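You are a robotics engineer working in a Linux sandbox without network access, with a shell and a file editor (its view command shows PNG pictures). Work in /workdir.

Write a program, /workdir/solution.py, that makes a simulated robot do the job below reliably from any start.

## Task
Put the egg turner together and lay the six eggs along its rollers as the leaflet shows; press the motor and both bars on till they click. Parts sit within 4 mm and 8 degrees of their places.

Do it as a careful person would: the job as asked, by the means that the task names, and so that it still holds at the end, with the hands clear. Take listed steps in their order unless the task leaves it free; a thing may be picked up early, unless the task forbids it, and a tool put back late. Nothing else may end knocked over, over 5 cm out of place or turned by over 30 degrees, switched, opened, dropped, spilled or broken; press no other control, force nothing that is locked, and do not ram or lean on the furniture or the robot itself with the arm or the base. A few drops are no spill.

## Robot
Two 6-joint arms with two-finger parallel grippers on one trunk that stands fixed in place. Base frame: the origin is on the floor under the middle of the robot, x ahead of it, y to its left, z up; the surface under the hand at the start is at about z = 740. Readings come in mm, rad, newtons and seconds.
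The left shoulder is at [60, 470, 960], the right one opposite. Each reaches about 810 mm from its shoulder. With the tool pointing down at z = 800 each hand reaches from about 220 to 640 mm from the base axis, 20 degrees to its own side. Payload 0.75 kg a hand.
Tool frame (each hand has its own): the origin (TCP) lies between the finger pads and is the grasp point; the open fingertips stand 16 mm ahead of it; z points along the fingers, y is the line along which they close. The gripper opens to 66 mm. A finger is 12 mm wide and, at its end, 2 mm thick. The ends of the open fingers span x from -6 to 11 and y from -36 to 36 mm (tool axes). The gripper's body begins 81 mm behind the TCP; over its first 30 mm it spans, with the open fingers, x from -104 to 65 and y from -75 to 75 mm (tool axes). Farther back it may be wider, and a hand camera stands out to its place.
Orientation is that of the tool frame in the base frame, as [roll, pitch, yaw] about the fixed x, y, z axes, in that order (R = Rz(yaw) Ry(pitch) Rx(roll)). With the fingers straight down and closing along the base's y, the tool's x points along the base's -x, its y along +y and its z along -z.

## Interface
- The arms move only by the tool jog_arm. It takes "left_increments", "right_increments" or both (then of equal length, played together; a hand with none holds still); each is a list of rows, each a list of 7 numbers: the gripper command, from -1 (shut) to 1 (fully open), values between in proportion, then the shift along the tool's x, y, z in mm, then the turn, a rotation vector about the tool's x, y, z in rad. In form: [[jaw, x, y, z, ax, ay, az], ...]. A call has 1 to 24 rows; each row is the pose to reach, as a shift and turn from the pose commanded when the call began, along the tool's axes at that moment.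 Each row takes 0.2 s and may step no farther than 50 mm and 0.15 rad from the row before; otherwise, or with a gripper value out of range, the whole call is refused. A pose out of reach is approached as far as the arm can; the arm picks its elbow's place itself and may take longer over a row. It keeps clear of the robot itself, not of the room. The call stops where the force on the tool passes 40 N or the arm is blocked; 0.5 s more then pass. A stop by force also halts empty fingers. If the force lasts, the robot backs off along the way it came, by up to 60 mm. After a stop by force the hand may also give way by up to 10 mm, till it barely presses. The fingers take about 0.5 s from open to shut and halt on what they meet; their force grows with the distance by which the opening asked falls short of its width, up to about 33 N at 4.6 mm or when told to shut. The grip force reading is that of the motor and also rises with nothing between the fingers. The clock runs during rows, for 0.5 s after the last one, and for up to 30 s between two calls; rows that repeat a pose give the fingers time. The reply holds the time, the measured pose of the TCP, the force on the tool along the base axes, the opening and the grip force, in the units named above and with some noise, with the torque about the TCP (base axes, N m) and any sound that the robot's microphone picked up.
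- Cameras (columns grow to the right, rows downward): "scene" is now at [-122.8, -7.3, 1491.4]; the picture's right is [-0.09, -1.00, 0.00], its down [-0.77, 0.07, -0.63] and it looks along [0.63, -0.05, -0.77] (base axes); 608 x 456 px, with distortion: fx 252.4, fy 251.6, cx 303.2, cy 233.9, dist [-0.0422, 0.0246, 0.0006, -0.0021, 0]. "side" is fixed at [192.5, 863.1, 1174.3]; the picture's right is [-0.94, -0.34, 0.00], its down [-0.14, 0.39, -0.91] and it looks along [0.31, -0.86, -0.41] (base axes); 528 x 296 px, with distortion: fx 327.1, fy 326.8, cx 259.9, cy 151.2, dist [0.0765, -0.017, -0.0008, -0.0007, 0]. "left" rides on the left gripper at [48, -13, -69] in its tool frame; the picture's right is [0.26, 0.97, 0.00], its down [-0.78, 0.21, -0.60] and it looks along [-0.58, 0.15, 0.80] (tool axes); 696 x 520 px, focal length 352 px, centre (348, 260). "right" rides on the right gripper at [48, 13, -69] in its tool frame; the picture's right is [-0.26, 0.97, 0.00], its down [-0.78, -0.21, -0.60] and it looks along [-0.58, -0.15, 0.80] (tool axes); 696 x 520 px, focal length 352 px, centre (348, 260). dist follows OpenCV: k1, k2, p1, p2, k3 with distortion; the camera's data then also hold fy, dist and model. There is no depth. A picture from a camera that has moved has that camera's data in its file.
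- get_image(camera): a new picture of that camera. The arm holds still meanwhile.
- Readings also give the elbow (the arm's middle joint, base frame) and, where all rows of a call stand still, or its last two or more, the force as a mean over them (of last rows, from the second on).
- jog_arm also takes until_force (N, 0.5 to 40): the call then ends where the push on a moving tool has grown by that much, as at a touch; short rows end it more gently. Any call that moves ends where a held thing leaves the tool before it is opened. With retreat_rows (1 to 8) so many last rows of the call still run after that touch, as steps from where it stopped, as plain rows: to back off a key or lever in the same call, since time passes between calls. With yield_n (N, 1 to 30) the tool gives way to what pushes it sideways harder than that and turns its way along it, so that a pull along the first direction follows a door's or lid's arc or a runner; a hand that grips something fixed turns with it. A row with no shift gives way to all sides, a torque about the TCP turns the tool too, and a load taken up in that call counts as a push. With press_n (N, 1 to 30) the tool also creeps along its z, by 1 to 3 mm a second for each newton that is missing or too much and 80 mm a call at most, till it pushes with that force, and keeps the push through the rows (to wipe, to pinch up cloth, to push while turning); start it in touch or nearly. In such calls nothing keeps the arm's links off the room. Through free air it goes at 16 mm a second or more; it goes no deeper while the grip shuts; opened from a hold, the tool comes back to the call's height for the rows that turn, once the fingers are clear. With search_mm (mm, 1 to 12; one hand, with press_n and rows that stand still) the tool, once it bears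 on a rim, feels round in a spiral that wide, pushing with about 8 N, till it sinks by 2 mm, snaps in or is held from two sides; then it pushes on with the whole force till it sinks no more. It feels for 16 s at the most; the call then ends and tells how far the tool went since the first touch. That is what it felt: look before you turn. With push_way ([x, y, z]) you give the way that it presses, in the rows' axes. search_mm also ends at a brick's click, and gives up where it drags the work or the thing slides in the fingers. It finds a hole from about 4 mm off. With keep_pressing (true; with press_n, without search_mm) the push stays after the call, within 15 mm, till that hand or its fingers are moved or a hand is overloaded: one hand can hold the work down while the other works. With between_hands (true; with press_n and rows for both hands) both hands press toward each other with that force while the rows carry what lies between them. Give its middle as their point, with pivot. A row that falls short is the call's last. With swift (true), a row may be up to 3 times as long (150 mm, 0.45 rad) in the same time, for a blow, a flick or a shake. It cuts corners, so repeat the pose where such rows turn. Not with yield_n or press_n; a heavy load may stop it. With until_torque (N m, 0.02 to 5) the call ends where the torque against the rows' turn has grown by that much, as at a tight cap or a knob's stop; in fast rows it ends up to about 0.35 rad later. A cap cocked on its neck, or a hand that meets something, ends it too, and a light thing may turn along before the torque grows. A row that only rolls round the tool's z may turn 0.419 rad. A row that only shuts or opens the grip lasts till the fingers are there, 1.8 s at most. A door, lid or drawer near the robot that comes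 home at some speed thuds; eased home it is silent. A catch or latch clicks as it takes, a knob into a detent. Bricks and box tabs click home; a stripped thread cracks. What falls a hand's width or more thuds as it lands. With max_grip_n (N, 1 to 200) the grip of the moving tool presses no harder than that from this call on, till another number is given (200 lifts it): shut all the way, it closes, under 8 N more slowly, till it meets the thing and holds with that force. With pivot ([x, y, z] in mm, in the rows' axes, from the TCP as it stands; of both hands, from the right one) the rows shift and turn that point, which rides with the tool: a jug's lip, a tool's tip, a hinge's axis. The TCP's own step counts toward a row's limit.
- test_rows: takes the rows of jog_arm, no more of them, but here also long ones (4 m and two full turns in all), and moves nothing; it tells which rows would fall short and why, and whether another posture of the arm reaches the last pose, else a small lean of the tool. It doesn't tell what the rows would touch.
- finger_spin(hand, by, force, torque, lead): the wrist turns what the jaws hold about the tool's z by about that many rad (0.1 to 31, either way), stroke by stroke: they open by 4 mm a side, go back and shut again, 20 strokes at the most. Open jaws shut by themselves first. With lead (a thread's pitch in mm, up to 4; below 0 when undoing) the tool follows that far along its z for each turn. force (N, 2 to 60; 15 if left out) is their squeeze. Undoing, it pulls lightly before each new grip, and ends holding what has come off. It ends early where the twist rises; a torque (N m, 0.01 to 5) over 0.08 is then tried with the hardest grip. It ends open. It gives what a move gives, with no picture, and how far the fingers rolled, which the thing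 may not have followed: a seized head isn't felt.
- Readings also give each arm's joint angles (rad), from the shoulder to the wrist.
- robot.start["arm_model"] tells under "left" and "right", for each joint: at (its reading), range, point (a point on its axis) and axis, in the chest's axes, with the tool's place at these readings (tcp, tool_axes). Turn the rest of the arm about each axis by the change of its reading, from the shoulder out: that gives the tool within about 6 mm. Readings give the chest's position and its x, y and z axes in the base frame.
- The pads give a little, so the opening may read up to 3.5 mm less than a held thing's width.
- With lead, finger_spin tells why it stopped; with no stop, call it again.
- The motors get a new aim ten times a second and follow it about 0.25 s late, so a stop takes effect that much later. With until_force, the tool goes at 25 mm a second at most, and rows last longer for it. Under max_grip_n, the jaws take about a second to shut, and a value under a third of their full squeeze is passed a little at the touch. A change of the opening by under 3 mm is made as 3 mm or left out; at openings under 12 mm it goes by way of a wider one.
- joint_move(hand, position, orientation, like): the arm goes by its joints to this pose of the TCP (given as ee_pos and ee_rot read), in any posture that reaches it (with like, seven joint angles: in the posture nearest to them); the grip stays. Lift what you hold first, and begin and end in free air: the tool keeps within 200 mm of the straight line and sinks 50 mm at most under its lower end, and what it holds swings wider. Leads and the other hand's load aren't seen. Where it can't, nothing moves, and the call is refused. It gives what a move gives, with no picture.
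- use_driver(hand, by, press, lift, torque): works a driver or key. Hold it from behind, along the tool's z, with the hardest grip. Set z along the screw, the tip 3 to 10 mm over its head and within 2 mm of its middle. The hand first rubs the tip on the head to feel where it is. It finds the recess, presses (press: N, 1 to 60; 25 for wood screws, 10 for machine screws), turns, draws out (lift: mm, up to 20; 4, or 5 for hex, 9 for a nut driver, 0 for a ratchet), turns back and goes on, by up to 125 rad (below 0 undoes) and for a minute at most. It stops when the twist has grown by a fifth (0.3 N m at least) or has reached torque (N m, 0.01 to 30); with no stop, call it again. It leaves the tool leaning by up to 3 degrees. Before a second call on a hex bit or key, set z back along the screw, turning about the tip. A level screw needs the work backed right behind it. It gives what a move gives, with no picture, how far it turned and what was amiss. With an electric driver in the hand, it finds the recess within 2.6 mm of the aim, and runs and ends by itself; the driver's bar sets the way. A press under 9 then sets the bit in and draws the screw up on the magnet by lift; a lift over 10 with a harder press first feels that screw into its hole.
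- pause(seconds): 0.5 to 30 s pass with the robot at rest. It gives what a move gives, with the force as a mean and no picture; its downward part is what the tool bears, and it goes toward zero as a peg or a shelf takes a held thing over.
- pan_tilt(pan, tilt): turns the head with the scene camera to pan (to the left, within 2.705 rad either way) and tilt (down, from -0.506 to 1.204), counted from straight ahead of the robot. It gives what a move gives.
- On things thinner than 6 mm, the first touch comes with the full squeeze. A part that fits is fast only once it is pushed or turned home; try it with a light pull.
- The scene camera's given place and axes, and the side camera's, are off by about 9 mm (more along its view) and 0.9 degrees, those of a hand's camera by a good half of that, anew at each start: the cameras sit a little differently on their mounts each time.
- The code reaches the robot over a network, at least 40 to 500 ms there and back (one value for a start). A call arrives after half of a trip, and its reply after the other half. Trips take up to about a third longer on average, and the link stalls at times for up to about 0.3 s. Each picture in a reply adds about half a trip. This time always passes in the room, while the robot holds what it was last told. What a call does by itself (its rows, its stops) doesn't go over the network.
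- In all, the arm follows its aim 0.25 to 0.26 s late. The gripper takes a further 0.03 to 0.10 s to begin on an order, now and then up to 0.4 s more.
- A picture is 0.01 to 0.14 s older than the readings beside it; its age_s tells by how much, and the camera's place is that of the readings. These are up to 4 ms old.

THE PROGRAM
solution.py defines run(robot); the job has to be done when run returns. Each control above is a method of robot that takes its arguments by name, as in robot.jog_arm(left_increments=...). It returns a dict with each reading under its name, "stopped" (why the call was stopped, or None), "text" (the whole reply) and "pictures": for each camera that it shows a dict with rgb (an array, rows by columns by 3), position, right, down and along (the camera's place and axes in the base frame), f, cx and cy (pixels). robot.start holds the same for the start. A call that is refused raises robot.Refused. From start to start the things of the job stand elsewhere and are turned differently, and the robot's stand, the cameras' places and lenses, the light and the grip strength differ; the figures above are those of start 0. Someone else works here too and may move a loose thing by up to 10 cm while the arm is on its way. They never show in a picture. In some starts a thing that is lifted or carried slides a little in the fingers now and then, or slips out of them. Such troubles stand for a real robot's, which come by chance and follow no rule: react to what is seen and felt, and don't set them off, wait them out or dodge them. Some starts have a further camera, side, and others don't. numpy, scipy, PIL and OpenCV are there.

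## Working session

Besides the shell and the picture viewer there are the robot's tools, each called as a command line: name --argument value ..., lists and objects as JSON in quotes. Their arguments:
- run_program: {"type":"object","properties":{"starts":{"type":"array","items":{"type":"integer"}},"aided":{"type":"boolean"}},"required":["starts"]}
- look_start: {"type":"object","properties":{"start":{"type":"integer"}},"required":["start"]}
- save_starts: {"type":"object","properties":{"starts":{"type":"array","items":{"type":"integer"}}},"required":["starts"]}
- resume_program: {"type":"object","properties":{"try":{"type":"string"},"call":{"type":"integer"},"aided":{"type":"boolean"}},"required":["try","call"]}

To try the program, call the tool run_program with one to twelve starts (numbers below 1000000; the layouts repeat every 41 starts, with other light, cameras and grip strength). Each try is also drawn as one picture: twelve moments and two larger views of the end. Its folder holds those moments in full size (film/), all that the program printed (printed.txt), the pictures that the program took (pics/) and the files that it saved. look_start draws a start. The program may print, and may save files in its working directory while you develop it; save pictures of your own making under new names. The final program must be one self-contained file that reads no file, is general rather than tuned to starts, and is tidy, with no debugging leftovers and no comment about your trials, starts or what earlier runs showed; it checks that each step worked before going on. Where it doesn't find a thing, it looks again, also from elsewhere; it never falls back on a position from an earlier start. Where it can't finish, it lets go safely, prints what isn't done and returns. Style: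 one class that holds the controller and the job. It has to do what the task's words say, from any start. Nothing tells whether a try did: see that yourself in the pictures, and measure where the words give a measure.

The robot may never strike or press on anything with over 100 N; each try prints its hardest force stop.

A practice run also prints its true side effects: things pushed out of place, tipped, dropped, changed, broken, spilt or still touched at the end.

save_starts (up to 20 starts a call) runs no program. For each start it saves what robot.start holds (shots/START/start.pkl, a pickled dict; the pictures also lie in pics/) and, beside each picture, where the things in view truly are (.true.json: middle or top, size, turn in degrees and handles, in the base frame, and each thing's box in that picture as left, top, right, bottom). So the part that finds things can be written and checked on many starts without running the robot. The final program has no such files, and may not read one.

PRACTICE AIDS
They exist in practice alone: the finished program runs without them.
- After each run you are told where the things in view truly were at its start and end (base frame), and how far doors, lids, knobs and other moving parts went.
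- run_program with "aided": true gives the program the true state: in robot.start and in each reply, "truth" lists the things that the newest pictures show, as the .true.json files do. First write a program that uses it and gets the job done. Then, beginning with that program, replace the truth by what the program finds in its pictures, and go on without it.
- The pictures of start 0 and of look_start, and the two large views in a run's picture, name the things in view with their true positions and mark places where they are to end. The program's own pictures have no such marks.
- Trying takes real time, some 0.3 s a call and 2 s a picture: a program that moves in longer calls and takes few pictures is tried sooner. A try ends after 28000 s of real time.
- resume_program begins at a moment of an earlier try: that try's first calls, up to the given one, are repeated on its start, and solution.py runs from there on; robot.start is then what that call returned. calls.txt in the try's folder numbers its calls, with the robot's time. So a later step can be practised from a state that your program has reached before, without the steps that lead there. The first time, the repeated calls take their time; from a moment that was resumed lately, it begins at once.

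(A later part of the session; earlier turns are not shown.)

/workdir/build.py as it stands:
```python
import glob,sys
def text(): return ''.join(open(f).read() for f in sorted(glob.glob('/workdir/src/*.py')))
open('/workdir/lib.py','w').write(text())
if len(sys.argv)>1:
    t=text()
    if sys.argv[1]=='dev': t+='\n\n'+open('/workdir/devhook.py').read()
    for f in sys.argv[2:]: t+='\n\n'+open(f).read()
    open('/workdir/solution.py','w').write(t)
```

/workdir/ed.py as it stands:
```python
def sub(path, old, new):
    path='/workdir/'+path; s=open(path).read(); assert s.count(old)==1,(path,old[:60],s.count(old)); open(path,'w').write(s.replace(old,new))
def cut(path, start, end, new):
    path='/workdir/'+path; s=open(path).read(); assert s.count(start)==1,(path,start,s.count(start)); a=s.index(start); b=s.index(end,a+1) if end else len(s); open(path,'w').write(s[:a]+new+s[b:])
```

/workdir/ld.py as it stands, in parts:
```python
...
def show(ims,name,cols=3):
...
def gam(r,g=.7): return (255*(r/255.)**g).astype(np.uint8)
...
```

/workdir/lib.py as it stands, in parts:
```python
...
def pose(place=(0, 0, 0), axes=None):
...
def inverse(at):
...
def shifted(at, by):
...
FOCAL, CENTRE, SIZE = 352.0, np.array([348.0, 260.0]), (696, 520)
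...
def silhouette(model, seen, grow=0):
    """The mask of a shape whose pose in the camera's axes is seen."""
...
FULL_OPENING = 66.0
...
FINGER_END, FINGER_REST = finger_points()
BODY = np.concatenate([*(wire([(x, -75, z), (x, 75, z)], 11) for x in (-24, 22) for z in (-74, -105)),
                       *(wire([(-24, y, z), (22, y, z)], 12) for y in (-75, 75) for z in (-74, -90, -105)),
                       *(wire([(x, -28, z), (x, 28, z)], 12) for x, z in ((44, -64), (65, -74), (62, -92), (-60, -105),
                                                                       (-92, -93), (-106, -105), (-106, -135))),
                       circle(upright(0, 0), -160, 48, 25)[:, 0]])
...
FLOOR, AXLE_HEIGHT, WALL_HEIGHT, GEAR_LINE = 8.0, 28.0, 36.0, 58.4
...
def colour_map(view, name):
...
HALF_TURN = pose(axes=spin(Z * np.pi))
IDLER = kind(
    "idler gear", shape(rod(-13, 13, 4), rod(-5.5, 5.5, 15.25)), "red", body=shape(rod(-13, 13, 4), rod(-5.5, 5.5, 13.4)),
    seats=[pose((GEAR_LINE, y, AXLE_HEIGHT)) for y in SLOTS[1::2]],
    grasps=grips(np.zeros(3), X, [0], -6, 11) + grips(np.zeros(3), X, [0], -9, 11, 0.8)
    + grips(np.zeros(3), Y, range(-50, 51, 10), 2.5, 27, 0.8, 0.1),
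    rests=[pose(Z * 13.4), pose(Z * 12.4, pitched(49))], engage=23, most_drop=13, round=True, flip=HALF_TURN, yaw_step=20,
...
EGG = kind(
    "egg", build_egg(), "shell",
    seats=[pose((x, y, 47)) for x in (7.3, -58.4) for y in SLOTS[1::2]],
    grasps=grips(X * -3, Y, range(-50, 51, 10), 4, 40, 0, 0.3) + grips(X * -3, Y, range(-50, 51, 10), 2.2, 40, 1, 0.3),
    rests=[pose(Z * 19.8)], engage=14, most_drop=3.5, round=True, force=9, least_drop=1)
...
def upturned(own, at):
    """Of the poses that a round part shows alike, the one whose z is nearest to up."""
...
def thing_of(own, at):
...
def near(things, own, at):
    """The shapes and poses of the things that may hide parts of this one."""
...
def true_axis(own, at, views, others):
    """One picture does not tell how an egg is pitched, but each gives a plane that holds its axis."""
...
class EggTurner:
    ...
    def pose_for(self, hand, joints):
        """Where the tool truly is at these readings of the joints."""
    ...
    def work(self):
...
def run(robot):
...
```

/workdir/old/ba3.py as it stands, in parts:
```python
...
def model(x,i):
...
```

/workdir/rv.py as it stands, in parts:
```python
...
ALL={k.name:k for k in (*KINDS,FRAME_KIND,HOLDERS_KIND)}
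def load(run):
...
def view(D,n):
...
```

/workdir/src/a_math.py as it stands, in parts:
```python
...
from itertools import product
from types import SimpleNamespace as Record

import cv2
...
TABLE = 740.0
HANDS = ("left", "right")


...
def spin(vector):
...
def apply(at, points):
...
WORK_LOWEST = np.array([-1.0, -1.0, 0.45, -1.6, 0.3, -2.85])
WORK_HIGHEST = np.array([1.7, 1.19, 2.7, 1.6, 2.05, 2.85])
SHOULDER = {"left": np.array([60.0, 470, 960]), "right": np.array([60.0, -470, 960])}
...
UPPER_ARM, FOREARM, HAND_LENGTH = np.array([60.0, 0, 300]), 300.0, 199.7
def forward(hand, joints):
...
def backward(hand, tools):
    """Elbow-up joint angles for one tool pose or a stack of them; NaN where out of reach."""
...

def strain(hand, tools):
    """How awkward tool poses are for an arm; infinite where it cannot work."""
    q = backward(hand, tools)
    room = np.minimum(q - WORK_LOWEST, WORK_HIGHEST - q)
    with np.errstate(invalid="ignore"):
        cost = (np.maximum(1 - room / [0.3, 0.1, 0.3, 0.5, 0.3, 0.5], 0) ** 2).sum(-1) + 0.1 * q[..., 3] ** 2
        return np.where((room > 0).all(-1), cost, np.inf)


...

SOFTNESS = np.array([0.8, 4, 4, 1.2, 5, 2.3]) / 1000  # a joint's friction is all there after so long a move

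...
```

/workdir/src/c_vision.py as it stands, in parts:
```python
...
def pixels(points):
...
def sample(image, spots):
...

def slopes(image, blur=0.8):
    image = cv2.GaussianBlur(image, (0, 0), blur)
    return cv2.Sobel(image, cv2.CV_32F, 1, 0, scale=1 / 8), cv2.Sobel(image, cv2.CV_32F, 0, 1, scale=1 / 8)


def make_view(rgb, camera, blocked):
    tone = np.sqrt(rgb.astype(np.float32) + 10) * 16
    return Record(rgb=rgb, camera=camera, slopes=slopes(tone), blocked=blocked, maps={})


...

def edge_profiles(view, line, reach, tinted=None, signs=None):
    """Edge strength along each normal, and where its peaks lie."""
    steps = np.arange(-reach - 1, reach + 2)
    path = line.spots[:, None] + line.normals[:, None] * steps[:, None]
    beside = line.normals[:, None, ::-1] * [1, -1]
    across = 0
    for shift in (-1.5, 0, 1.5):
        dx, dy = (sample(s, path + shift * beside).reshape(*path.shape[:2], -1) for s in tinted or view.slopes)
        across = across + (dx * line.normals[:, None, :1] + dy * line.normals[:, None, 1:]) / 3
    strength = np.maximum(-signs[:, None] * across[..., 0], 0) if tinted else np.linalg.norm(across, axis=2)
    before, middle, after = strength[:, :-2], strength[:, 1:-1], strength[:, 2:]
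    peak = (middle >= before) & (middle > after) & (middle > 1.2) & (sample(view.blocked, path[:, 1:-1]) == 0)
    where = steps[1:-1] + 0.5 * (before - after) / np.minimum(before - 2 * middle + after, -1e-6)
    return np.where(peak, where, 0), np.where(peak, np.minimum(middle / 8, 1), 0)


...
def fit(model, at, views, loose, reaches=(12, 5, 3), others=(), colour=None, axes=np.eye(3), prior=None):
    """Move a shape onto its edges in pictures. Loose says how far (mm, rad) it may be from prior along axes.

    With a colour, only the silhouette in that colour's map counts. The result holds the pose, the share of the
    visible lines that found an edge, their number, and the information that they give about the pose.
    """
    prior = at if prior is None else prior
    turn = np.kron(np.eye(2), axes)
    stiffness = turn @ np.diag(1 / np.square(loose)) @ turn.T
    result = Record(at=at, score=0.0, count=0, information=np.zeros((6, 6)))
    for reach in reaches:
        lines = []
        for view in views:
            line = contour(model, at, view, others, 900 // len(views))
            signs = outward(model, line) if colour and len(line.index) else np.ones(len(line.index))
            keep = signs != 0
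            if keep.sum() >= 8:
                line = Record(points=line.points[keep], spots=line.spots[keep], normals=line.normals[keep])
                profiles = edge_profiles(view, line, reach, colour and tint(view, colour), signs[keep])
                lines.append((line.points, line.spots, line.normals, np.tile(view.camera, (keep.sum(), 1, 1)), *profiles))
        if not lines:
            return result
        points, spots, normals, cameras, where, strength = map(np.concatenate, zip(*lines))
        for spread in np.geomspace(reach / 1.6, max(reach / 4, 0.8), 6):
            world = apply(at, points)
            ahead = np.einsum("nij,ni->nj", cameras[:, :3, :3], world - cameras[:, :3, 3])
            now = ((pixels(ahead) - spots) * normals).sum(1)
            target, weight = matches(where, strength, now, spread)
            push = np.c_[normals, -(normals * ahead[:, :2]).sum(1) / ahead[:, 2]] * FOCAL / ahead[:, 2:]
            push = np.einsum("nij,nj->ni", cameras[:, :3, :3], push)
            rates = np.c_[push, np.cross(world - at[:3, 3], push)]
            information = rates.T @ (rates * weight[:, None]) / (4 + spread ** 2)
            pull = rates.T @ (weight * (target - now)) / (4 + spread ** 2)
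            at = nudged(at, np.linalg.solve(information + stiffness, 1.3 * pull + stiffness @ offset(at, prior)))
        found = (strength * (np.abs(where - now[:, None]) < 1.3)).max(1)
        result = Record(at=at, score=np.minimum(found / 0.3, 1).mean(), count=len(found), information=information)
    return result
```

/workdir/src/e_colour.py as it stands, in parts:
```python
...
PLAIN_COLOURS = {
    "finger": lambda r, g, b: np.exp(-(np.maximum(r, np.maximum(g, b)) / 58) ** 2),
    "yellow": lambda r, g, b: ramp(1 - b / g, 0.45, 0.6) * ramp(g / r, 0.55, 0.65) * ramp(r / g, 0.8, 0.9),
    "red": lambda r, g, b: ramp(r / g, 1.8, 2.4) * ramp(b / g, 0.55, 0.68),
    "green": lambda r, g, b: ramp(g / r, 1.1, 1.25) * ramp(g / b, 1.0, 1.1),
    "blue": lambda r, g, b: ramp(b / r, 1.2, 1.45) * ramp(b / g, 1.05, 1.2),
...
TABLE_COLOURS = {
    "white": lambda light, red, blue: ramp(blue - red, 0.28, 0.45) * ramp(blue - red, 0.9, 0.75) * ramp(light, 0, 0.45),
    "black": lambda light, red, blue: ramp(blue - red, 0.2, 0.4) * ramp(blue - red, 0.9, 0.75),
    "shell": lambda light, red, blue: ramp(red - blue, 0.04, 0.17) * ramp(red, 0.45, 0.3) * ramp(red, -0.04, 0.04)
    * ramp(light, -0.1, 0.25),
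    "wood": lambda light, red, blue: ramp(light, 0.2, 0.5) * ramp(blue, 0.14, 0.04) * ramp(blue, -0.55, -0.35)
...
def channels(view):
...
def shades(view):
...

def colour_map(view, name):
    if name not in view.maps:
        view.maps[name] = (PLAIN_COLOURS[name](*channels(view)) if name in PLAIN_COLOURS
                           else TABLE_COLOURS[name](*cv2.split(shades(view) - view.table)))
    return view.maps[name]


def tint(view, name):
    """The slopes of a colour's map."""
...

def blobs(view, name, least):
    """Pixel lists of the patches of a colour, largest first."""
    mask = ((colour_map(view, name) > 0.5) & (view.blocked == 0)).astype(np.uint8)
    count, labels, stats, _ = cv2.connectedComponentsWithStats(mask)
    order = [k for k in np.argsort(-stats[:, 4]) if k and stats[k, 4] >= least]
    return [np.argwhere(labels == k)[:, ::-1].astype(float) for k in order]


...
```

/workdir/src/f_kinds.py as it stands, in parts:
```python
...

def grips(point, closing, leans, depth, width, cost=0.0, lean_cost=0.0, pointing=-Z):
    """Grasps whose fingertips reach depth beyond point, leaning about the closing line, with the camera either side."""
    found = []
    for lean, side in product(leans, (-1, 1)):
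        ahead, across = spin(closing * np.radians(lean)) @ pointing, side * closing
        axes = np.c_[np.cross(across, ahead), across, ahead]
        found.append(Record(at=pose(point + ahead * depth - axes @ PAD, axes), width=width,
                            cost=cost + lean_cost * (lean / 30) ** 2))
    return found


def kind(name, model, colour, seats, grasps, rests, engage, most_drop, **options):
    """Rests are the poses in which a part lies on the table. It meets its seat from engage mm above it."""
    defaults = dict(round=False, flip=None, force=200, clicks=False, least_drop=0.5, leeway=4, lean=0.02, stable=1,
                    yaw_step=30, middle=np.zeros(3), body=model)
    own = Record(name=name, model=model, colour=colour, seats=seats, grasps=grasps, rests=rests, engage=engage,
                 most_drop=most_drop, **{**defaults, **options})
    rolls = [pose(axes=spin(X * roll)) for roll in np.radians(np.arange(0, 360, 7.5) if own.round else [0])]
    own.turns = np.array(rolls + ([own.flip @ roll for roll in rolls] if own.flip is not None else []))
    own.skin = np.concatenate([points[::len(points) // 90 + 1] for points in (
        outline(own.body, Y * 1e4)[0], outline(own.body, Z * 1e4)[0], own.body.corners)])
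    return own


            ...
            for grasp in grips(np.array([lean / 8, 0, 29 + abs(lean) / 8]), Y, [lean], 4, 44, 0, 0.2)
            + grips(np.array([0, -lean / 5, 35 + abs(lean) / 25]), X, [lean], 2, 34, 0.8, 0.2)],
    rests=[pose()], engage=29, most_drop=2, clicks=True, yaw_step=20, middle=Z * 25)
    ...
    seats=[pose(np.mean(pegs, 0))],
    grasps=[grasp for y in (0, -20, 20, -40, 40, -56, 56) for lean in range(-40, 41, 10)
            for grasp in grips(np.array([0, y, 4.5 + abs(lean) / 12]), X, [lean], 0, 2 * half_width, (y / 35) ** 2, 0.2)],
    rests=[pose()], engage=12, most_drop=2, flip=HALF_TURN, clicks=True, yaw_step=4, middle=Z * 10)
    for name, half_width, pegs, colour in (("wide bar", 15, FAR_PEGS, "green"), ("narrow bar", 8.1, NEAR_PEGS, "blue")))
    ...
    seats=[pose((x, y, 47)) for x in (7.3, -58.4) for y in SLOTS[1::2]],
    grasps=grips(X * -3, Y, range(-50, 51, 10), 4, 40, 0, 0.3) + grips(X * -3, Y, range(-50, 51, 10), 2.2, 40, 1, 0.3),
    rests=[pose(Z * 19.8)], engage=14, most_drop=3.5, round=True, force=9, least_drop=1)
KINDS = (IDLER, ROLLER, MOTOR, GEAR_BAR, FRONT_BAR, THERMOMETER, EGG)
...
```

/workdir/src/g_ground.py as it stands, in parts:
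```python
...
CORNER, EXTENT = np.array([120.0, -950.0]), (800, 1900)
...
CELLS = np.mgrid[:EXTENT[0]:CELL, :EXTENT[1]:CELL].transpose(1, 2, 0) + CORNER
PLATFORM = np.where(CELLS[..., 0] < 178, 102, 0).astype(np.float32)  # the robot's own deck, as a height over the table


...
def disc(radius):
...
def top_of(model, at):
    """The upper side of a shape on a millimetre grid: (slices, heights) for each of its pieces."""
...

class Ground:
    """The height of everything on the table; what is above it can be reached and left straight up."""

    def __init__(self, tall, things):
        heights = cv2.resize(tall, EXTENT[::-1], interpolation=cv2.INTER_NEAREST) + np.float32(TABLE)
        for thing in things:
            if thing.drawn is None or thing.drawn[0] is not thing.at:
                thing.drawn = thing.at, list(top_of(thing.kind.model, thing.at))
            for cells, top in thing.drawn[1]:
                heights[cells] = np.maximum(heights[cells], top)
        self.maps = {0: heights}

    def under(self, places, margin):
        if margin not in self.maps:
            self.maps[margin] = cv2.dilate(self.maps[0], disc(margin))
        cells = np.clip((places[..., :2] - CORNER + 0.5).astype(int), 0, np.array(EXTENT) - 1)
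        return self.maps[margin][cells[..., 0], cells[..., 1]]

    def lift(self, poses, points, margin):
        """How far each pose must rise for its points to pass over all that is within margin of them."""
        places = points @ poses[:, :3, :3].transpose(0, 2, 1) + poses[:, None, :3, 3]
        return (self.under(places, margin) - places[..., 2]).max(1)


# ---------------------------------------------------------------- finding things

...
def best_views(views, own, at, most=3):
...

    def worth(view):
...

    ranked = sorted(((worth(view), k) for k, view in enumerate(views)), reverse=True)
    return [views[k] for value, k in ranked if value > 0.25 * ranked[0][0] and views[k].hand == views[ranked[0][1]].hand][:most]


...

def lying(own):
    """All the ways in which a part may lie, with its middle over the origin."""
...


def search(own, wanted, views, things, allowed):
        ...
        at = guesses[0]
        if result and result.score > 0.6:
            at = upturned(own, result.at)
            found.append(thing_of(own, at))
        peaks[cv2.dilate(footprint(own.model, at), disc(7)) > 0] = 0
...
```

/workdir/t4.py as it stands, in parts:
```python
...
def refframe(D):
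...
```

```bash
cd /workdir && python - <<'E'
from ed import *
sub('src/c_vision.py','''    result = Record(at=at, score=0.0, count=0, information=np.zeros((6, 6)))''','''    result = Record(at=at, score=0.0, sharp=0.0, count=0, information=np.zeros((6, 6)))''')
sub('src/c_vision.py','''        found = (strength * (np.abs(where - now[:, None]) < 1.3)).max(1)
        result = Record(at=at, score=np.minimum(found / 0.3, 1).mean(), count=len(found), information=information)''','''        miss, strong = np.abs(where - now[:, None]), np.minimum(strength / 0.3, 1)
        result = Record(at=at, score=(strong * (miss < 1.3)).max(1).mean(), count=len(miss), information=information,
                        sharp=(strong * np.exp(-2 * miss ** 2)).max(1).mean())''')
sub('src/c_vision.py','''visible lines that found an edge, their number, and the information that they give about the pose.''','''visible lines that found an edge (score) and lie right on it (sharp), their number, and what they tell of the pose.''')
E
python build.py; cat > t5.py <<'E'
from rv import *
from multiprocessing import Pool
import re
def both(at,views,oth,free):
    out=[]
    for flip in (np.eye(4),HALF_TURN):
        a=at@flip;r=[]
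        for v in views:
            f=fit(EGG.model,a,[v],(4,4,4,.001,free,free),(8,4,3,3),oth,axes=upturned(EGG,a)[:3,:3]);r.append(f)
        out.append(r)
    return out
def job(run):
    D=load(run);L=open(f'runs/{run}/log.txt').read();out=[]
    for m in re.finditer(r'see_pitch \w+ egg\[(.*?)\] V(\d+)',L):
        n=int(m[2]);vs=[view(D,n),view(D,n+1)];p=np.array(m[1].split(),float)
        T=[thing_of(ALL[t['kind']],t['at']) for t in D['views'][n+1]['things']];t=min((t for t in T if t.kind is EGG),key=lambda t:np.linalg.norm(t.at[:3,3]-p))
        oth=near([o for o in T if o is not t],EGG,t.at);at=true_axis(EGG,t.at,vs,oth)
        tr=min((x for x in D['views'][n]['truth'] if 'pullet' in x['name']),key=lambda x:np.linalg.norm(np.array(x['centre'])-p))
        s='%s V%d yaw %d pitch %d true %d/%d:'%(run[4:],n,np.degrees(np.arctan2(at[1,0],at[0,0])),-np.degrees(np.arcsin(at[2,0])),(tr['yaw']+270)%360-180,tr['tilt'])
        for free in (.01,):
            a,b=both(at,vs,oth,free);s+=' | '+' '.join('%.2f/%.2f(n%d)'%(x.sharp,y.sharp,x.count) for x,y in zip(a,b))
        out.append(s)
    vs=[int(x) for x in re.findall(r'look V(\d+)',L)][-2:]
    if 'start4' not in run:
      T=[thing_of(ALL[t['kind']],t['at']) for t in D['things']];V=[view(D,n) for n in vs]
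      for t in T:
        if t.kind is EGG:
            oth=near([o for o in T if o is not t],EGG,t.at);a,b=both(t.at,V,oth,.01)
            out.append('  final %s %s '%(t.at[:3,3].round(),t.at[:3,0].round(2))+' '.join('%.2f/%.2f(n%d)'%(x.sharp,y.sharp,x.count) for x,y in zip(a,b)))
    return out
if __name__=='__main__':
    for r in sum(Pool(2).map(job,['028_start%d'%k for k in (4,6,8)]),[]): print(r)
E
python t5.py
```

```text
start4 V146 yaw 118 pitch -1 true 118/0: | 0.93/0.25(n64) 0.86/0.24(n70)
start4 V152 yaw 0 pitch 1 true 0/0: | 0.88/0.29(n58) 0.86/0.32(n70)
start4 V158 yaw 9 pitch 0 true 9/0: | 0.92/0.24(n64) 0.87/0.25(n70)
start4 V164 yaw -123 pitch 0 true -122/0: | 0.87/0.28(n70) 0.87/0.25(n72)
start4 V170 yaw 166 pitch 0 true 166/0: | 0.87/0.23(n70) 0.97/0.29(n58)
start6 V215 yaw -177 pitch 0 true -178/0: | 0.90/0.27(n68) 0.87/0.27(n68)
start6 V221 yaw -178 pitch -2 true -179/3: | 0.91/0.24(n64) 0.89/0.28(n68)
start6 V227 yaw 9 pitch 0 true 10/0: | 0.89/0.38(n62) 0.87/0.25(n70)
start6 V233 yaw -62 pitch 13 true 123/154: | 0.90/0.23(n68) 0.87/0.28(n70)
start6 V239 yaw -49 pitch 1 true -50/0: | 0.90/0.26(n64) 0.91/0.20(n68)
start6 V245 yaw 90 pitch 0 true 91/0: | 0.91/0.23(n70) 0.91/0.28(n68)
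  final [ 412. -144.  787.] [ 1.    0.03 -0.01] 0.93/0.39(n49) 0.96/0.38(n46)
  final [410. -32. 787.] [ 1.   -0.01 -0.04] 0.89/0.29(n29) 0.72/0.41(n49)
  final [475. -88. 787.] [ 1.    0.02 -0.01] 0.69/0.25(n58) 0.83/0.34(n70)
  final [475. -31. 787.] [ 1.   -0.01 -0.01] 0.87/0.29(n43) 0.71/0.36(n72)
  final [ 477. -143.  787.] [ 1.    0.   -0.01] 0.84/0.46(n55) 0.84/0.33(n70)
  final [410. -88. 787.] [ 1.    0.02 -0.03] 0.74/0.32(n54) 0.87/0.37(n68)
start8 V156 yaw 154 pitch 0 true 155/0: | 0.95/0.19(n64) 0.92/0.25(n68)
start8 V162 yaw -91 pitch 0 true -91/0: | 0.84/0.25(n64) 0.87/0.20(n68)
start8 V168 yaw -14 pitch 0 true -14/0: | 0.89/0.29(n62) 0.94/0.24(n68)
start8 V174 yaw -112 pitch 0 true -112/0: | 0.85/0.18(n68) 0.87/0.25(n70)
start8 V180 yaw 13 pitch 0 true 13/0: | 0.95/0.31(n56) 0.92/0.21(n64)
start8 V186 yaw -101 pitch 0 true -102/0: | 0.87/0.21(n70) 0.82/0.34(n68)
  final [ 408. -144.  787.] [1.   0.01 0.  ] 0.89/0.31(n45) 0.94/0.28(n46)
  final [ 472. -144.  787.] [ 1.   -0.01 -0.01] 0.77/0.28(n62) 0.79/0.28(n67)
  final [406. -88. 787.] [ 1.    0.01 -0.02] 0.69/0.22(n63) 0.85/0.29(n59)
  final [405. -31. 787.] [ 1.   -0.01 -0.02] 0.92/0.21(n31) 0.81/0.33(n50)
  final [472. -87. 787.] [ 1.    0.   -0.02] 0.70/0.27(n66) 0.84/0.30(n60)
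  final [470. -31. 787.] [ 1.   -0.   -0.03] 0.94/0.24(n46) 0.78/0.35(n61)
```

```bash
cd /workdir && python - <<'E'
from rv import *
D=load('028_start6');n=len(D['views'])
ims=[cv2.resize(gam(view(D,k).rgb)[20:330,130:560],None,fx=1.6,fy=1.6,interpolation=cv2.INTER_CUBIC) for k in (n-2,n-1)]
show(ims,'a',2)
for t in D['views'][-1]['truth']:
    if 'pullet' in t['name']: print({k:v for k,v in t.items() if k not in('name','box')})
E
```

```text
{'centre': [472.0, -86.0, 786.0], 'size': [39.0, 53.0, 39.0], 'yaw': -90.0, 'tilt': 10, 'foot_top_z': [764.0, 809.0]}
{'centre': [474.0, -142.0, 786.0], 'size': [39.0, 53.0, 39.0], 'yaw': -90.0, 'tilt': 11, 'foot_top_z': [763.0, 809.0]}
{'centre': [407.0, -86.0, 786.0], 'size': [39.0, 53.0, 39.0], 'yaw': 90.0, 'tilt': 167, 'foot_top_z': [763.0, 810.0]}
{'centre': [473.0, -30.0, 786.0], 'size': [39.0, 53.0, 39.0], 'yaw': -90.0, 'tilt': 11, 'foot_top_z': [763.0, 809.0]}
{'centre': [409.0, -143.0, 786.0], 'size': [39.0, 53.0, 39.0], 'yaw': -90.0, 'tilt': 6, 'foot_top_z': [764.0, 808.0]}
{'centre': [407.0, -30.0, 786.0], 'size': [39.0, 53.0, 39.0], 'yaw': -90.0, 'tilt': 9, 'foot_top_z': [764.0, 809.0]}
```

View /workdir/v/a.png

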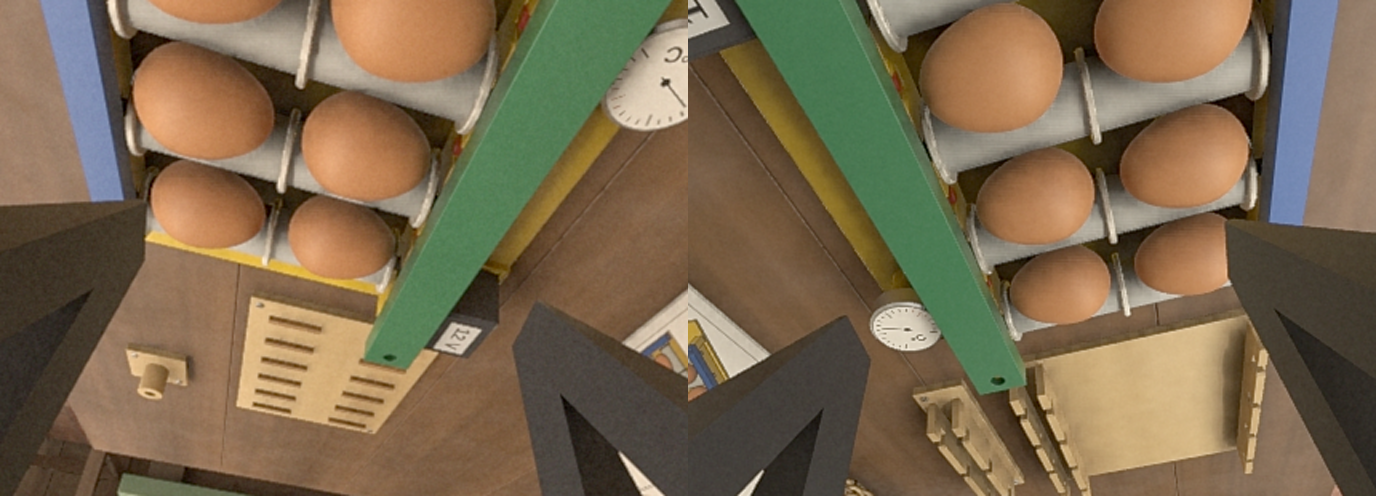

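```bash
cd /workdir && cat > t6.py <<'E'
from t4 import *
def cover(at,v,rest):
    seen=inverse(v.camera)@at;px=FOCAL/seen[2,3]
    m=(colour_map(v,'red')>.5)&(v.blocked==0)
    s=silhouette(GEAR,seen);away=cv2.distanceTransform(1-s,cv2.DIST_L2,3)/px
    for o in rest: m&=silhouette(GEAR,inverse(v.camera)@o,int(3*px))==0
    free=((s>0)&(v.blocked==0)).sum()
    return free/max(s.sum(),1),(m&(s>0)).sum()/max(free,1),*[(m&(away>d)&(away<10)).sum()/px**2 for d in (1,2)],seen[2,3]
GEAR=IDLER.model
def job(run):
    D=load(run);ref=refframe(D);out=[]
    for n,d in enumerate(D['views']):
        if any(t['kind']=='wide bar' and t['seat'] is not None for t in d['things']) or d['held']: continue
        tr=[np.array(t['centre']) for t in d['truth'] or [] if 'idler' in t['name'] and abs(t['centre'][2]-768)<1.5 and abs(t['centre'][0]-ref[0,3]-58)<14]
        if not any(f['kind']=='idler gear' and f['views'][-1]==n for f in D['fits']): continue
        v=view(D,n);S=[ref@s for s in IDLER.seats]
        for k,at in enumerate(S):
            if not any(abs(t[1]-at[1,3])<6 for t in tr) or (inverse(v.camera)@at)[2,3]<50: continue
            rest=[s for j,s in enumerate(S) if j!=k]
            for neg in ((0,0,0),(0,0,-6),(0,6,-11),(0,-6,-11)):
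                c=cover(shifted(at,neg),v,rest)
                if c[0]>.5: out.append((neg,run,n,k,*c))
        del D['views'][n]['v']
    return out
R=sum(Pool(2).map(job,['028_start%d'%k for k in (4,5,6,7,8,9)]),[])
p=lambda a:np.percentile(a,[0,5,25,50,95,99,100]).round(2)
for far in (0,1):
  for neg in ((0,0,0),(0,0,-6),(0,6,-11),(0,-6,-11)):
    r=np.array([x[4:] for x in R if x[0]==neg and (x[-1]>200)==far]);print(far,neg,len(r),'in',p(r[:,1]),'o1',p(r[:,2]).round(),'o2',p(r[:,3]).round())
E
python t6.py
```

```text
0 (0, 0, 0) 101 in [0.03 0.37 0.55 0.68 0.78 0.79 0.83] o1 [0. 0. 0. 0. 3. 5. 5.] o2 [0. 0. 0. 0. 0. 1. 1.]
0 (0, 0, -6) 92 in [0.   0.36 0.51 0.63 0.8  0.89 0.94] o1 [ 0.  0.  6. 18. 61. 69. 71.] o2 [ 0.  0.  0.  2. 33. 37. 37.]
0 (0, 6, -11) 97 in [0.12 0.25 0.34 0.48 0.84 0.91 1.  ] o1 [  3.  13.  62. 136. 171. 189. 196.] o2 [  0.   4.  39. 109. 147. 163. 170.]
0 (0, -6, -11) 84 in [0.   0.25 0.45 0.59 0.74 0.91 0.98] o1 [  0.   0.  24.  63. 170. 178. 182.] o2 [  0.   0.   4.  41. 147. 152. 155.]
1 (0, 0, 0) 119 in [0.02 0.16 0.31 0.38 0.54 0.57 0.57] o1 [ 0.  0.  0.  0.  0.  1. 11.] o2 [0. 0. 0. 0. 0. 0. 1.]
1 (0, 0, -6) 127 in [0.   0.09 0.27 0.33 0.54 0.58 0.58] o1 [  3.   7.  15.  20.  42.  51. 134.] o2 [  0.   0.   3.   9.  25.  39. 118.]
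1 (0, 6, -11) 119 in [0.   0.02 0.14 0.21 0.48 0.53 0.54] o1 [  6.  11.  47. 104. 140. 148. 148.] o2 [  0.   2.  31.  88. 117. 123. 123.]
1 (0, -6, -11) 133 in [0.   0.05 0.22 0.31 0.48 0.51 0.52] o1 [  8.  13.  24.  42. 117. 130. 133.] o2 [  1.   3.   7.  22.  96. 111. 123.]
```

```bash
cd /workdir && cp -r src old/src028 && cp devhook.py old/devhook028.py && python - <<'E'
from ed import *
A='src/a_math.py'
sub(A,'''from types import SimpleNamespace as Record
''','')
sub(A,'''HANDS = ("left", "right")
''','''

class Record:
    """A bundle of named values."""

    def __init__(self, **values):
        vars(self).update(values)


class Trouble(Exception):
    """A step did not work out."""


class Lost(Trouble):
    """Something has to be looked for anew."""
''')
s=open(A).read();i=s.index('def strain(');j=s.index('SOFTNESS =')
s=s[:i]+'''def pose_for(arm, joints):
    """Where the tool truly is at these readings of the joints."""
    return shifted(forward(arm.hand, joints + arm.zero), arm.base)


def joints_for(arm, tools):
    """What the joints read with the tool truly at a pose, or at each of several."""
    return backward(arm.hand, pose(-arm.base) @ tools) - arm.zero


def strain(arm, tools):
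    """How awkward tool poses are for an arm; infinite where it cannot work."""
    q = joints_for(arm, tools)
    room = np.minimum(q - WORK_LOWEST, WORK_HIGHEST - q)
    with np.errstate(invalid="ignore"):
        cost = (np.maximum(1 - room / [0.3, 0.12, 0.3, 0.5, 0.3, 0.5], 0) ** 2 * [1, 2, 1, 1, 1, 1]).sum(-1)
        return np.where((room > 0).all(-1), cost + 0.1 * q[..., 3] ** 2, np.inf)


def wobble(arm, tools):
    """Strain for fine work: a nearly straight elbow also magnifies the scatter of the arm's aim."""
    bend = joints_for(arm, tools)[..., 2] - np.arctan2(UPPER_ARM[0], UPPER_ARM[2])
    return strain(arm, tools) + np.nan_to_num(0.3 / np.tan(np.clip(bend, 0.2, np.pi / 2)) ** 2)


'''+s[j:]
s=s.replace('WORK_HIGHEST = np.array([1.7, 1.19,','WORK_HIGHEST = np.array([1.7, 1.21,')
open(A,'w').write(s)

C='src/c_vision.py'
sub(C,'''def make_view(rgb, camera, blocked):
    tone = np.sqrt(rgb.astype(np.float32) + 10) * 16
    return Record(rgb=rgb, camera=camera, slopes=slopes(tone), blocked=blocked, maps={})
''','''@lru_cache(maxsize=6)
def view_slopes(view, colour):
    """The slopes of a picture, or of one colour's map in it."""
    if colour:
        return slopes(colour_map(view, colour) * 100, 1.2)
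    return slopes(np.sqrt(view.rgb.astype(np.float32) + 10) * 16, 0.8)
''')
sub(C,'def slopes(image, blur=0.8):','def slopes(image, blur):')
sub(C,'def edge_profiles(view, line, reach, tinted=None, signs=None):','def edge_profiles(view, line, reach, colour, signs):')
sub(C,'for s in tinted or view.slopes)','for s in view_slopes(view, colour))')
sub(C,'across[..., 0], 0) if tinted else','across[..., 0], 0) if colour else')
sub(C,'colour and tint(view, colour), signs[keep])','colour, signs[keep])')
E_='src/e_colour.py'
s=open(E_).read();i=s.index('def colour_map(');j=s.index('def blobs(')
s=s[:i]+'''@lru_cache(maxsize=16)
def colour_map(view, name):
    if name in PLAIN_COLOURS:
        return PLAIN_COLOURS[name](*channels(view))
    return TABLE_COLOURS[name](*cv2.split(shades(view) - view.table))


'''+s[j:]
open(E_,'w').write(s)

F='src/f_kinds.py'
sub(F,'''def grips(point, closing, leans, depth, width, cost=0.0, lean_cost=0.0, pointing=-Z):
    """Grasps whose fingertips reach depth beyond point, leaning about the closing line, with the camera either side."""''','''def grips(point, closing, leans, depth, width, cost=0.0, lean_cost=0.0, pointing=-Z, rough=False):
    """Grasps whose fingertips reach depth beyond point, leaning about the closing line, with the camera either side.

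    A rough grasp only serves to move a part to where it can be taken well.
    """''')
sub(F,'''width=width,
                            cost=cost''','''width=width, rough=rough,
                            cost=cost''')
sub(F,'''def kind(name, model,''','''def bar_grips(half_width):
    """Upright grasps, deep or shallow, and slanting ones for a bar that lies close before the robot's deck."""
    found = [grasp for y in (0, -20, 20, -40, 40, -56, 56) for lean in range(-40, 41, 10) for grasp in grips(
        np.array([0, y, 4.5 + abs(lean) / 12]), X, [lean], 0, 2 * half_width, (y / 35) ** 2, 0.2)]
    for y, (height, cost) in product((0, -30, 30), ((7, 1.5), (9, 4))):
        found += grips(np.array([0, y, height]), X, [0], 0, 2 * half_width, (y / 35) ** 2 + cost)
    for y, rise in product((0, -30, 30), (1.5, 2.3, 3, 3.6)):
        slant = spin(Y * np.arctan2(rise, half_width))
        found += grips(np.array([0, y, 3.2 + 1.5 * rise]), slant @ X, [0], 0, 2 * np.hypot(half_width, rise),
                       (y / 35) ** 2 + rise ** 2 / 3, pointing=slant @ -Z, rough=True)
    return found


def kind(name, model,''')
sub(F,'''                    yaw_step=30, middle=np.zeros(3), body=model)''','''                    yaw_step=30, middle=np.zeros(3), body=model, long=False,
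                    asides=((0, 0), (0, 0), (0, 1.2), (0, -1.2), (1.2, 0), (-1.2, 0), (0, 2.2), (0, -2.2)))''')
sub(F,'''    grasps=[grasp for y in (0, -20, 20, -40, 40, -56, 56) for lean in range(-40, 41, 10)
            for grasp in grips(np.array([0, y, 4.5 + abs(lean) / 12]), X, [lean], 0, 2 * half_width, (y / 35) ** 2, 0.2)],
    rests=[pose()], engage=12, most_drop=2, flip=HALF_TURN, clicks=True, yaw_step=4, middle=Z * 10)''','''    grasps=bar_grips(half_width),
    rests=[pose()], engage=12, most_drop=2, flip=HALF_TURN, clicks=True, yaw_step=4, middle=Z * 10, long=True, leeway=5.5,
    asides=((0, 0), (0, 1.8), (0, -1.8), (0, 0), (0, 3.4), (0, -3.4), (1.2, 0), (-1.2, 0), (0, 5), (0, -5)))''')
sub(F,'''            + grips(np.array([0, -lean / 5, 35 + abs(lean) / 25]), X, [lean], 2, 34, 0.8, 0.2)],''','''            + grips(np.array([lean / 5, 0, 37]), Y, [lean], 4, 44, 1.5, 0.2)
            + grips(np.array([0, -lean / 5, 35 + abs(lean) / 25]), X, [lean], 2, 34, 0.8, 0.2)],''')
sub(F,'''grips(X * -3, Y, range(-50, 51, 10), 2.2, 40, 1, 0.3),''','''grips(X * -3, Y, range(-50, 51, 10), 2.2, 40, 1, 0.3)
    + grips(np.zeros(3), X, [0], 4, 53, 1, rough=True),''')

G='src/g_ground.py'
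sub(G,'''PLATFORM = np.where(CELLS[..., 0] < 178, 102, 0).astype(np.float32)  # the robot's own deck, as a height over the table
''','''DECK = np.array([177.5, 838.0])  # the front edge and top of the robot's own deck, as the arms keep clear of it
''')
s=open(G).read();i=s.index('class Ground:');j=s.index('# ---------------------------------------------------------------- finding things')
s=s[:i]+'''def ground_of(tall, things):
    """The height of everything on the table, by the margin round it; what is above it can be reached straight down."""
    heights = cv2.resize(tall, EXTENT[::-1], interpolation=cv2.INTER_NEAREST) + np.float32(TABLE)
    for thing in things:
        if thing.drawn is None or thing.drawn[0] is not thing.at:
            thing.drawn = thing.at, list(top_of(thing.kind.model, thing.at))
        for cells, top in thing.drawn[1]:
            heights[cells] = np.maximum(heights[cells], top)
    return {0: heights}


def under(ground, places, margin):
    if margin not in ground:
        ground[margin] = cv2.dilate(ground[0], disc(margin))
    cells = np.clip((places[..., :2] - CORNER + 0.5).astype(int), 0, np.array(EXTENT) - 1)
    return ground[margin][cells[..., 0], cells[..., 1]]


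def spread_out(poses, points):
    return points @ poses[:, :3, :3].transpose(0, 2, 1) + poses[:, None, :3, 3]


def lift(ground, poses, points, margin, air=0.0, deck=(0, 0)):
    """How far each pose must rise for its points to pass by air over all within margin of them, and over the deck."""
    places = spread_out(poses, points)
    tops = np.maximum(under(ground, places, margin) + air, (places[..., 0] < deck[0]) * deck[1])
    return (tops - places[..., 2]).max(1)


'''+s[j:]
s=s.replace('''            at = upturned(own, result.at)
            found.append(thing_of(own, at))''','''            ray = seeing[0].camera[:3, 3] - result.at[:3, 3]
            sunk = max(TABLE - apply(result.at, own.body.corners)[:, 2].min(), 0) if own.seats else 0
            at = upturned(own, shifted(result.at, ray * sunk / ray[2]))
            found.append(thing_of(own, at))''')
s=s.replace("views[k].hand == views[ranked[0][1]].hand","views[k].arm is views[ranked[0][1]].arm")
s=s.replace('''def lying(own):''','''def pointed(at, views, others):
    """Of an egg's pose and that pose turned end for end, the one that its outlines follow closely."""
    def sharpness(guess):
        results = [fit(EGG.model, guess, [view], (4, 4, 4, 0.001, 0.01, 0.01), (8, 4, 3, 3), others,
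                       axes=upturned(EGG, guess)[:3, :3]) for view in views]
        return sum(result.sharp * result.count for result in results)

    return upturned(EGG, max((at, at @ HALF_TURN), key=sharpness))


def fills(own, at, view, alike):
    """Whether a part's colour shows within its outline at a pose, and nowhere just outside it but on parts alike."""
    seen = inverse(view.camera) @ at
    scale, inside = FOCAL / max(seen[2, 3], 40), silhouette(own.model, seen)
    coloured = (colour_map(view, own.colour) > 0.5) & (view.blocked == 0)
    for other in alike:
        coloured &= silhouette(own.model, inverse(view.camera) @ other, int(3 * scale)) == 0
    away = cv2.distanceTransform(1 - inside, cv2.DIST_L2, 3) / scale
    return ((coloured & (inside > 0)).sum() > 0.1 * inside.sum()
            and (coloured & (away > 1) & (away < 10)).sum() < 13 * scale ** 2)


def shows_ends(own, at, view):
    half, top = own.model.corners[:, 1:].max(0)
    return not sample(view.blocked, pixels(apply(inverse(view.camera) @ at, np.array([(0, half, top), (0, -half, top)])))).any()


def lying(own):''')
open(G,'w').write(s)
E
cat > src/h_plan.py <<'E'


# ---------------------------------------------------------------- planning moves

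MOST_TILT, MOST_SIDE_TILT = np.radians([53, 38])
MARGINS = ((4, 8, 0.0), (2, 8, 0.7), (1, 4, 2.5), (0, 2, 8.0))  # beside the fingertips, beside the rest, cost
EASY, FEASIBLE = 10.0, 60.0
TABLE_EDGE = -228.0  # the table's near edge, from the racks' origin
NO_MOVE = Record(cost=np.inf)


def headroom(ground, arm, tools, openings, close, wide):
    """How far each tool pose must rise for the gripper to clear the ground."""
    lifts = [lift(ground, tools, BODY, wide, wide, arm.deck)]
    for side in (-1, 1):
        moved = tools.copy()
        moved[:, :3, 3] += tools[:, :3, 1] * np.reshape(side * openings / 2, (-1, 1))
        lifts.append(lift(ground, moved, FINGER_END * [1, side, 1], close, 0.3 * close, arm.deck))
        lifts.append(lift(ground, moved, FINGER_REST * [1, side, 1], wide, wide / 2, arm.deck))
    return np.max(lifts, 0)


def approaches(own, at, arm, ground, grasps, drops=(0, 0)):
    """For each grasp the best way to have the tool at a part: cost, tool pose, opening, and lift within drops."""
    tools = ((at @ own.turns)[:, None] @ np.array([grasp.at for grasp in grasps])).reshape(-1, 4, 4)
    widths = np.tile([grasp.width for grasp in grasps], len(own.turns))
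    tilt, aside = np.arccos(np.clip(-tools[:, 2, 2], -1, 1)), np.arcsin(np.minimum(np.abs(tools[:, 2, 1]), 1))
    awkward = wobble(arm, tools) + (tilt / 0.6) ** 2 + (aside / 0.4) ** 2
    live = np.nonzero(np.isfinite(awkward) & (tilt < MOST_TILT) & (aside < MOST_SIDE_TILT))[0]
    best = np.tile([np.inf, 0, 0], (len(tools), 1))
    for close, wide, penalty in MARGINS:
        beaten = best[:, 0].reshape(len(own.turns), -1).min(0)
        live = live[awkward[live] + penalty < beaten[live % len(grasps)]]
        if len(live):
            opening = (widths[live] + 2 * close + 4) / np.cos(aside[live]) + 10 * np.tan(aside[live])
            opening = np.minimum(opening, FULL_OPENING)
            up = np.max([headroom(ground, arm, tools[live], gap, close, wide) for gap in (opening, widths[live])], 0)
            up = np.maximum(up, drops[0])
            cost = awkward[live] + penalty + (up / (drops[1] + 1)) ** 2 * (drops[1] > 0) + 10 * np.maximum(up - drops[1], 0)
            better = cost < best[live, 0]
            best[live[better]] = np.c_[cost, opening, up][better]
    chosen = best[:, 0].reshape(len(own.turns), -1).argmin(0) * len(grasps) + np.arange(len(grasps))
    return [Record(cost=best[k, 0], tool=tools[k], opening=best[k, 1], lift=best[k, 2]) for k in chosen]


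def cheapest(options):
    return min(options, key=lambda option: option.cost, default=NO_MOVE)


def picks_of(own, at, ground, arms):
    return {arm: approaches(own, at, arm, ground, own.grasps) for arm in arms}


def places_of(own, goal, ground, arms):
    return {arm: approaches(own, goal, arm, ground, own.grasps, (own.least_drop, own.most_drop)) for arm in arms}


def best_move(thing, picks, places, goal, seat=None):
    """The cheapest way for one hand to take a thing and set it down at a goal, which may be a seat."""
    return cheapest(
        Record(cost=picks[arm][k].cost + places[arm][k].cost + grasp.cost + thing.tried[k], arm=arm, thing=thing,
               goal=goal, seat=seat, grasp=k, pick=picks[arm][k], place=places[arm][k])
        for arm in picks for k, grasp in enumerate(thing.kind.grasps) if seat is None or not grasp.rough)


def free_spots(thing, ground, holders, handlers):
    """Level places where a part can be put down with room all round, the most promising first.

    Each of the handlers gives, for a move to or from such a place, what the move's other end costs each arm.
    """
    own = thing.kind
    spots = np.array([holders @ pose((x, y, level), spin(Z * np.radians(yaw))) @ rest
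                      for rest, level in product(own.rests[:own.stable], (0, FLOOR))
                      for yaw in range(0, 1 if abs(rest[2, 0]) > 0.99 else 360 if own.flip is None else 180, 45)
                      for x, y in product(range(-180, 181, 35), range(-560, 561, 40))
                      if not level or np.ptp(own.skin, axis=0).max() < 60])
    places = spread_out(spots, own.skin[::4])
    level, wider = places[..., 2].min(1), places + 0.5 * (places - spots[:, None, :3, 3])
    from_edge = places[..., 0].min(1) - holders[0, 3] - TABLE_EDGE
    free = (under(ground, places, 12).max(1) < level + 2) & (under(ground, wider, 0).min(1) > level - 3) & (from_edge > 25)
    cost = (2 * (under(ground, places, 24).max(1) > level + 12) + np.maximum(110 - from_edge, 0) / 25
            + np.linalg.norm((spots - thing.at)[:, :2, 3], axis=1) / 500)
    for costs in handlers:
        reach = {arm: np.linalg.norm(spots[:, :2, 3] - SHOULDER[arm.hand][:2], axis=1) for arm in costs}
        cost = cost + np.min([costs[arm] + (np.maximum(np.abs(reach[arm] - 420) - 100, 0) / 50) ** 2 for arm in costs], 0)
    order = np.argsort(np.where(free, cost, np.inf))[:min(48, free.sum())]
    return [Record(at=spots[k], cost=max(110 - from_edge[k], 0) / 25) for k in order]


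def by_free_spot(thing, ground, holders, picks, onward=()):
    """The best move of a thing to a free spot, counting what it then costs to one of the onward goals."""
    def least(tables):
        return {arm: min(cheapest(table[arm]).cost for table in tables) for arm in picks}

    best = NO_MOVE
    handlers = [least([picks])] + ([least([goal.places for goal in onward])] if onward else [])
    for spot in free_spots(thing, ground, holders, handlers):
        move = best_move(thing, picks, places_of(thing.kind, spot.at, ground, picks), spot.at)
        move.cost += spot.cost + 6
        if onward and move.cost < best.cost:
            again = picks_of(thing.kind, spot.at, ground, picks)
            move.cost += cheapest(best_move(thing, again, goal.places, goal.at, goal.seat) for goal in onward).cost
        best = cheapest([best, move])
    return best


def plan(own, things, tall, arms):
    """The next move toward filling a kind's seats, hardest first: straight there, from a filled seat, or by a free spot."""
    def ground_without(*gone):
        return ground_of(tall, [other for other in things if other not in gone])

    def goal_at(seat, ground):
        at = things[0].at @ own.seats[seat]
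        return Record(seat=seat, at=at, places=places_of(own, at, ground, arms))

    def ease(picks):
        return cheapest(way for ways in picks.values() for way in ways).cost

    mine = [thing for thing in things if thing.kind is own]
    loose = [thing for thing in mine if thing.seat is None]
    picks = {thing: picks_of(own, thing.at, ground_without(thing), arms) for thing in mine}
    bare = ground_without(*loose)
    goals = [goal_at(seat, bare) for seat in range(len(own.seats)) if all(thing.seat != seat for thing in mine)]
    for thing in sorted(loose, key=lambda thing: -ease(picks[thing])):
        if 5 < ease(picks[thing]) < min(FEASIBLE, ease(picks_of(own, thing.at, bare, arms)) + 3):
            loose = [thing]
            break
    options = [cheapest(best_move(thing, picks[thing], goal.places, goal.at, goal.seat) for thing in loose) for goal in goals]
    for seated in (thing for thing in mine if thing.seat is not None and max(move.cost for move in options) > 6):
        left = goal_at(seated.seat, ground_without(seated, *loose))
        refill = cheapest(best_move(thing, picks[thing], left.places, left.at, left.seat) for thing in loose)
        for k, goal in enumerate(goals):
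            move = best_move(seated, picks[seated], goal.places, goal.at, goal.seat)
            move.cost += 5 + refill.cost
            options[k] = cheapest([options[k], move])
    best = max((move for move in options if move.cost < EASY), key=lambda move: move.cost, default=cheapest(options))
    if best.cost >= EASY:
        best = cheapest([best, *(by_free_spot(thing, ground_without(thing), things[1].at, picks[thing], goals)
                                 for thing in loose)])
    for thing, other in product(loose if best.cost > 2 * EASY else (), things[2:]):
        if other.kind is not own and other.seat is None and np.linalg.norm((other.at - thing.at)[:2, 3]) < 200:
            gain = min(ease(picks[thing]), 2 * FEASIBLE) - ease(picks_of(own, thing.at, ground_without(thing, other), arms))
            if gain > EASY:
                ground = ground_without(other)
                away = by_free_spot(other, ground, things[1].at, picks_of(other.kind, other.at, ground, arms), away_from=thing)
                if away.cost < gain:
                    return away
    return best if best.cost < FEASIBLE else None
E
python - <<'E'
from ed import *
H='/workdir/src/h_plan.py'
sub(H,'def by_free_spot(thing, ground, holders, picks, onward=()):\n    """The best move of a thing to a free spot, counting what it then costs to one of the onward goals."""','def by_free_spot(thing, ground, holders, picks, onward=()):\n    """The best move of a thing to a free spot, counting what it then costs to one of the onward goals.\n\n    With no such goals the thing is only in the way, and goes well away from where it lies.\n    """')
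sub(H,'''    for spot in free_spots(thing, ground, holders, handlers):
''','''    for spot in free_spots(thing, ground, holders, handlers, 0 if onward else 180):
''')
sub(H,'def free_spots(thing, ground, holders, handlers):','def free_spots(thing, ground, holders, handlers, least_way=0):')
sub(H,'''    free = (under(ground, places, 12).max(1) < level + 2) & (under(ground, wider, 0).min(1) > level - 3) & (from_edge > 25)
    cost = (2 * (under(ground, places, 24).max(1) > level + 12) + np.maximum(110 - from_edge, 0) / 25
            + np.linalg.norm((spots - thing.at)[:, :2, 3], axis=1) / 500)''','''    way = np.linalg.norm((spots - thing.at)[:, :2, 3], axis=1)
    free = ((under(ground, places, 12).max(1) < level + 2) & (under(ground, wider, 0).min(1) > level - 3)
            & (from_edge > 25) & (way >= least_way))
    cost = 2 * (under(ground, places, 24).max(1) > level + 12) + np.maximum(110 - from_edge, 0) / 25 + way / 500''')
sub(H,', away_from=thing)',')')
E
```

```text
Traceback (most recent call last):
  File "<stdin>", line 3, in <module>
  File "/workdir/ed.py", line 2, in sub
    path='/workdir/'+path; s=open(path).read(); assert s.count(old)==1,(path,old[:60],s.count(old)); open(path,'w').write(s.replace(old,new))
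                             ~~~~^^^^^^
FileNotFoundError: [Errno 2] No such file or directory: '/workdir//workdir/src/h_plan.py'
```

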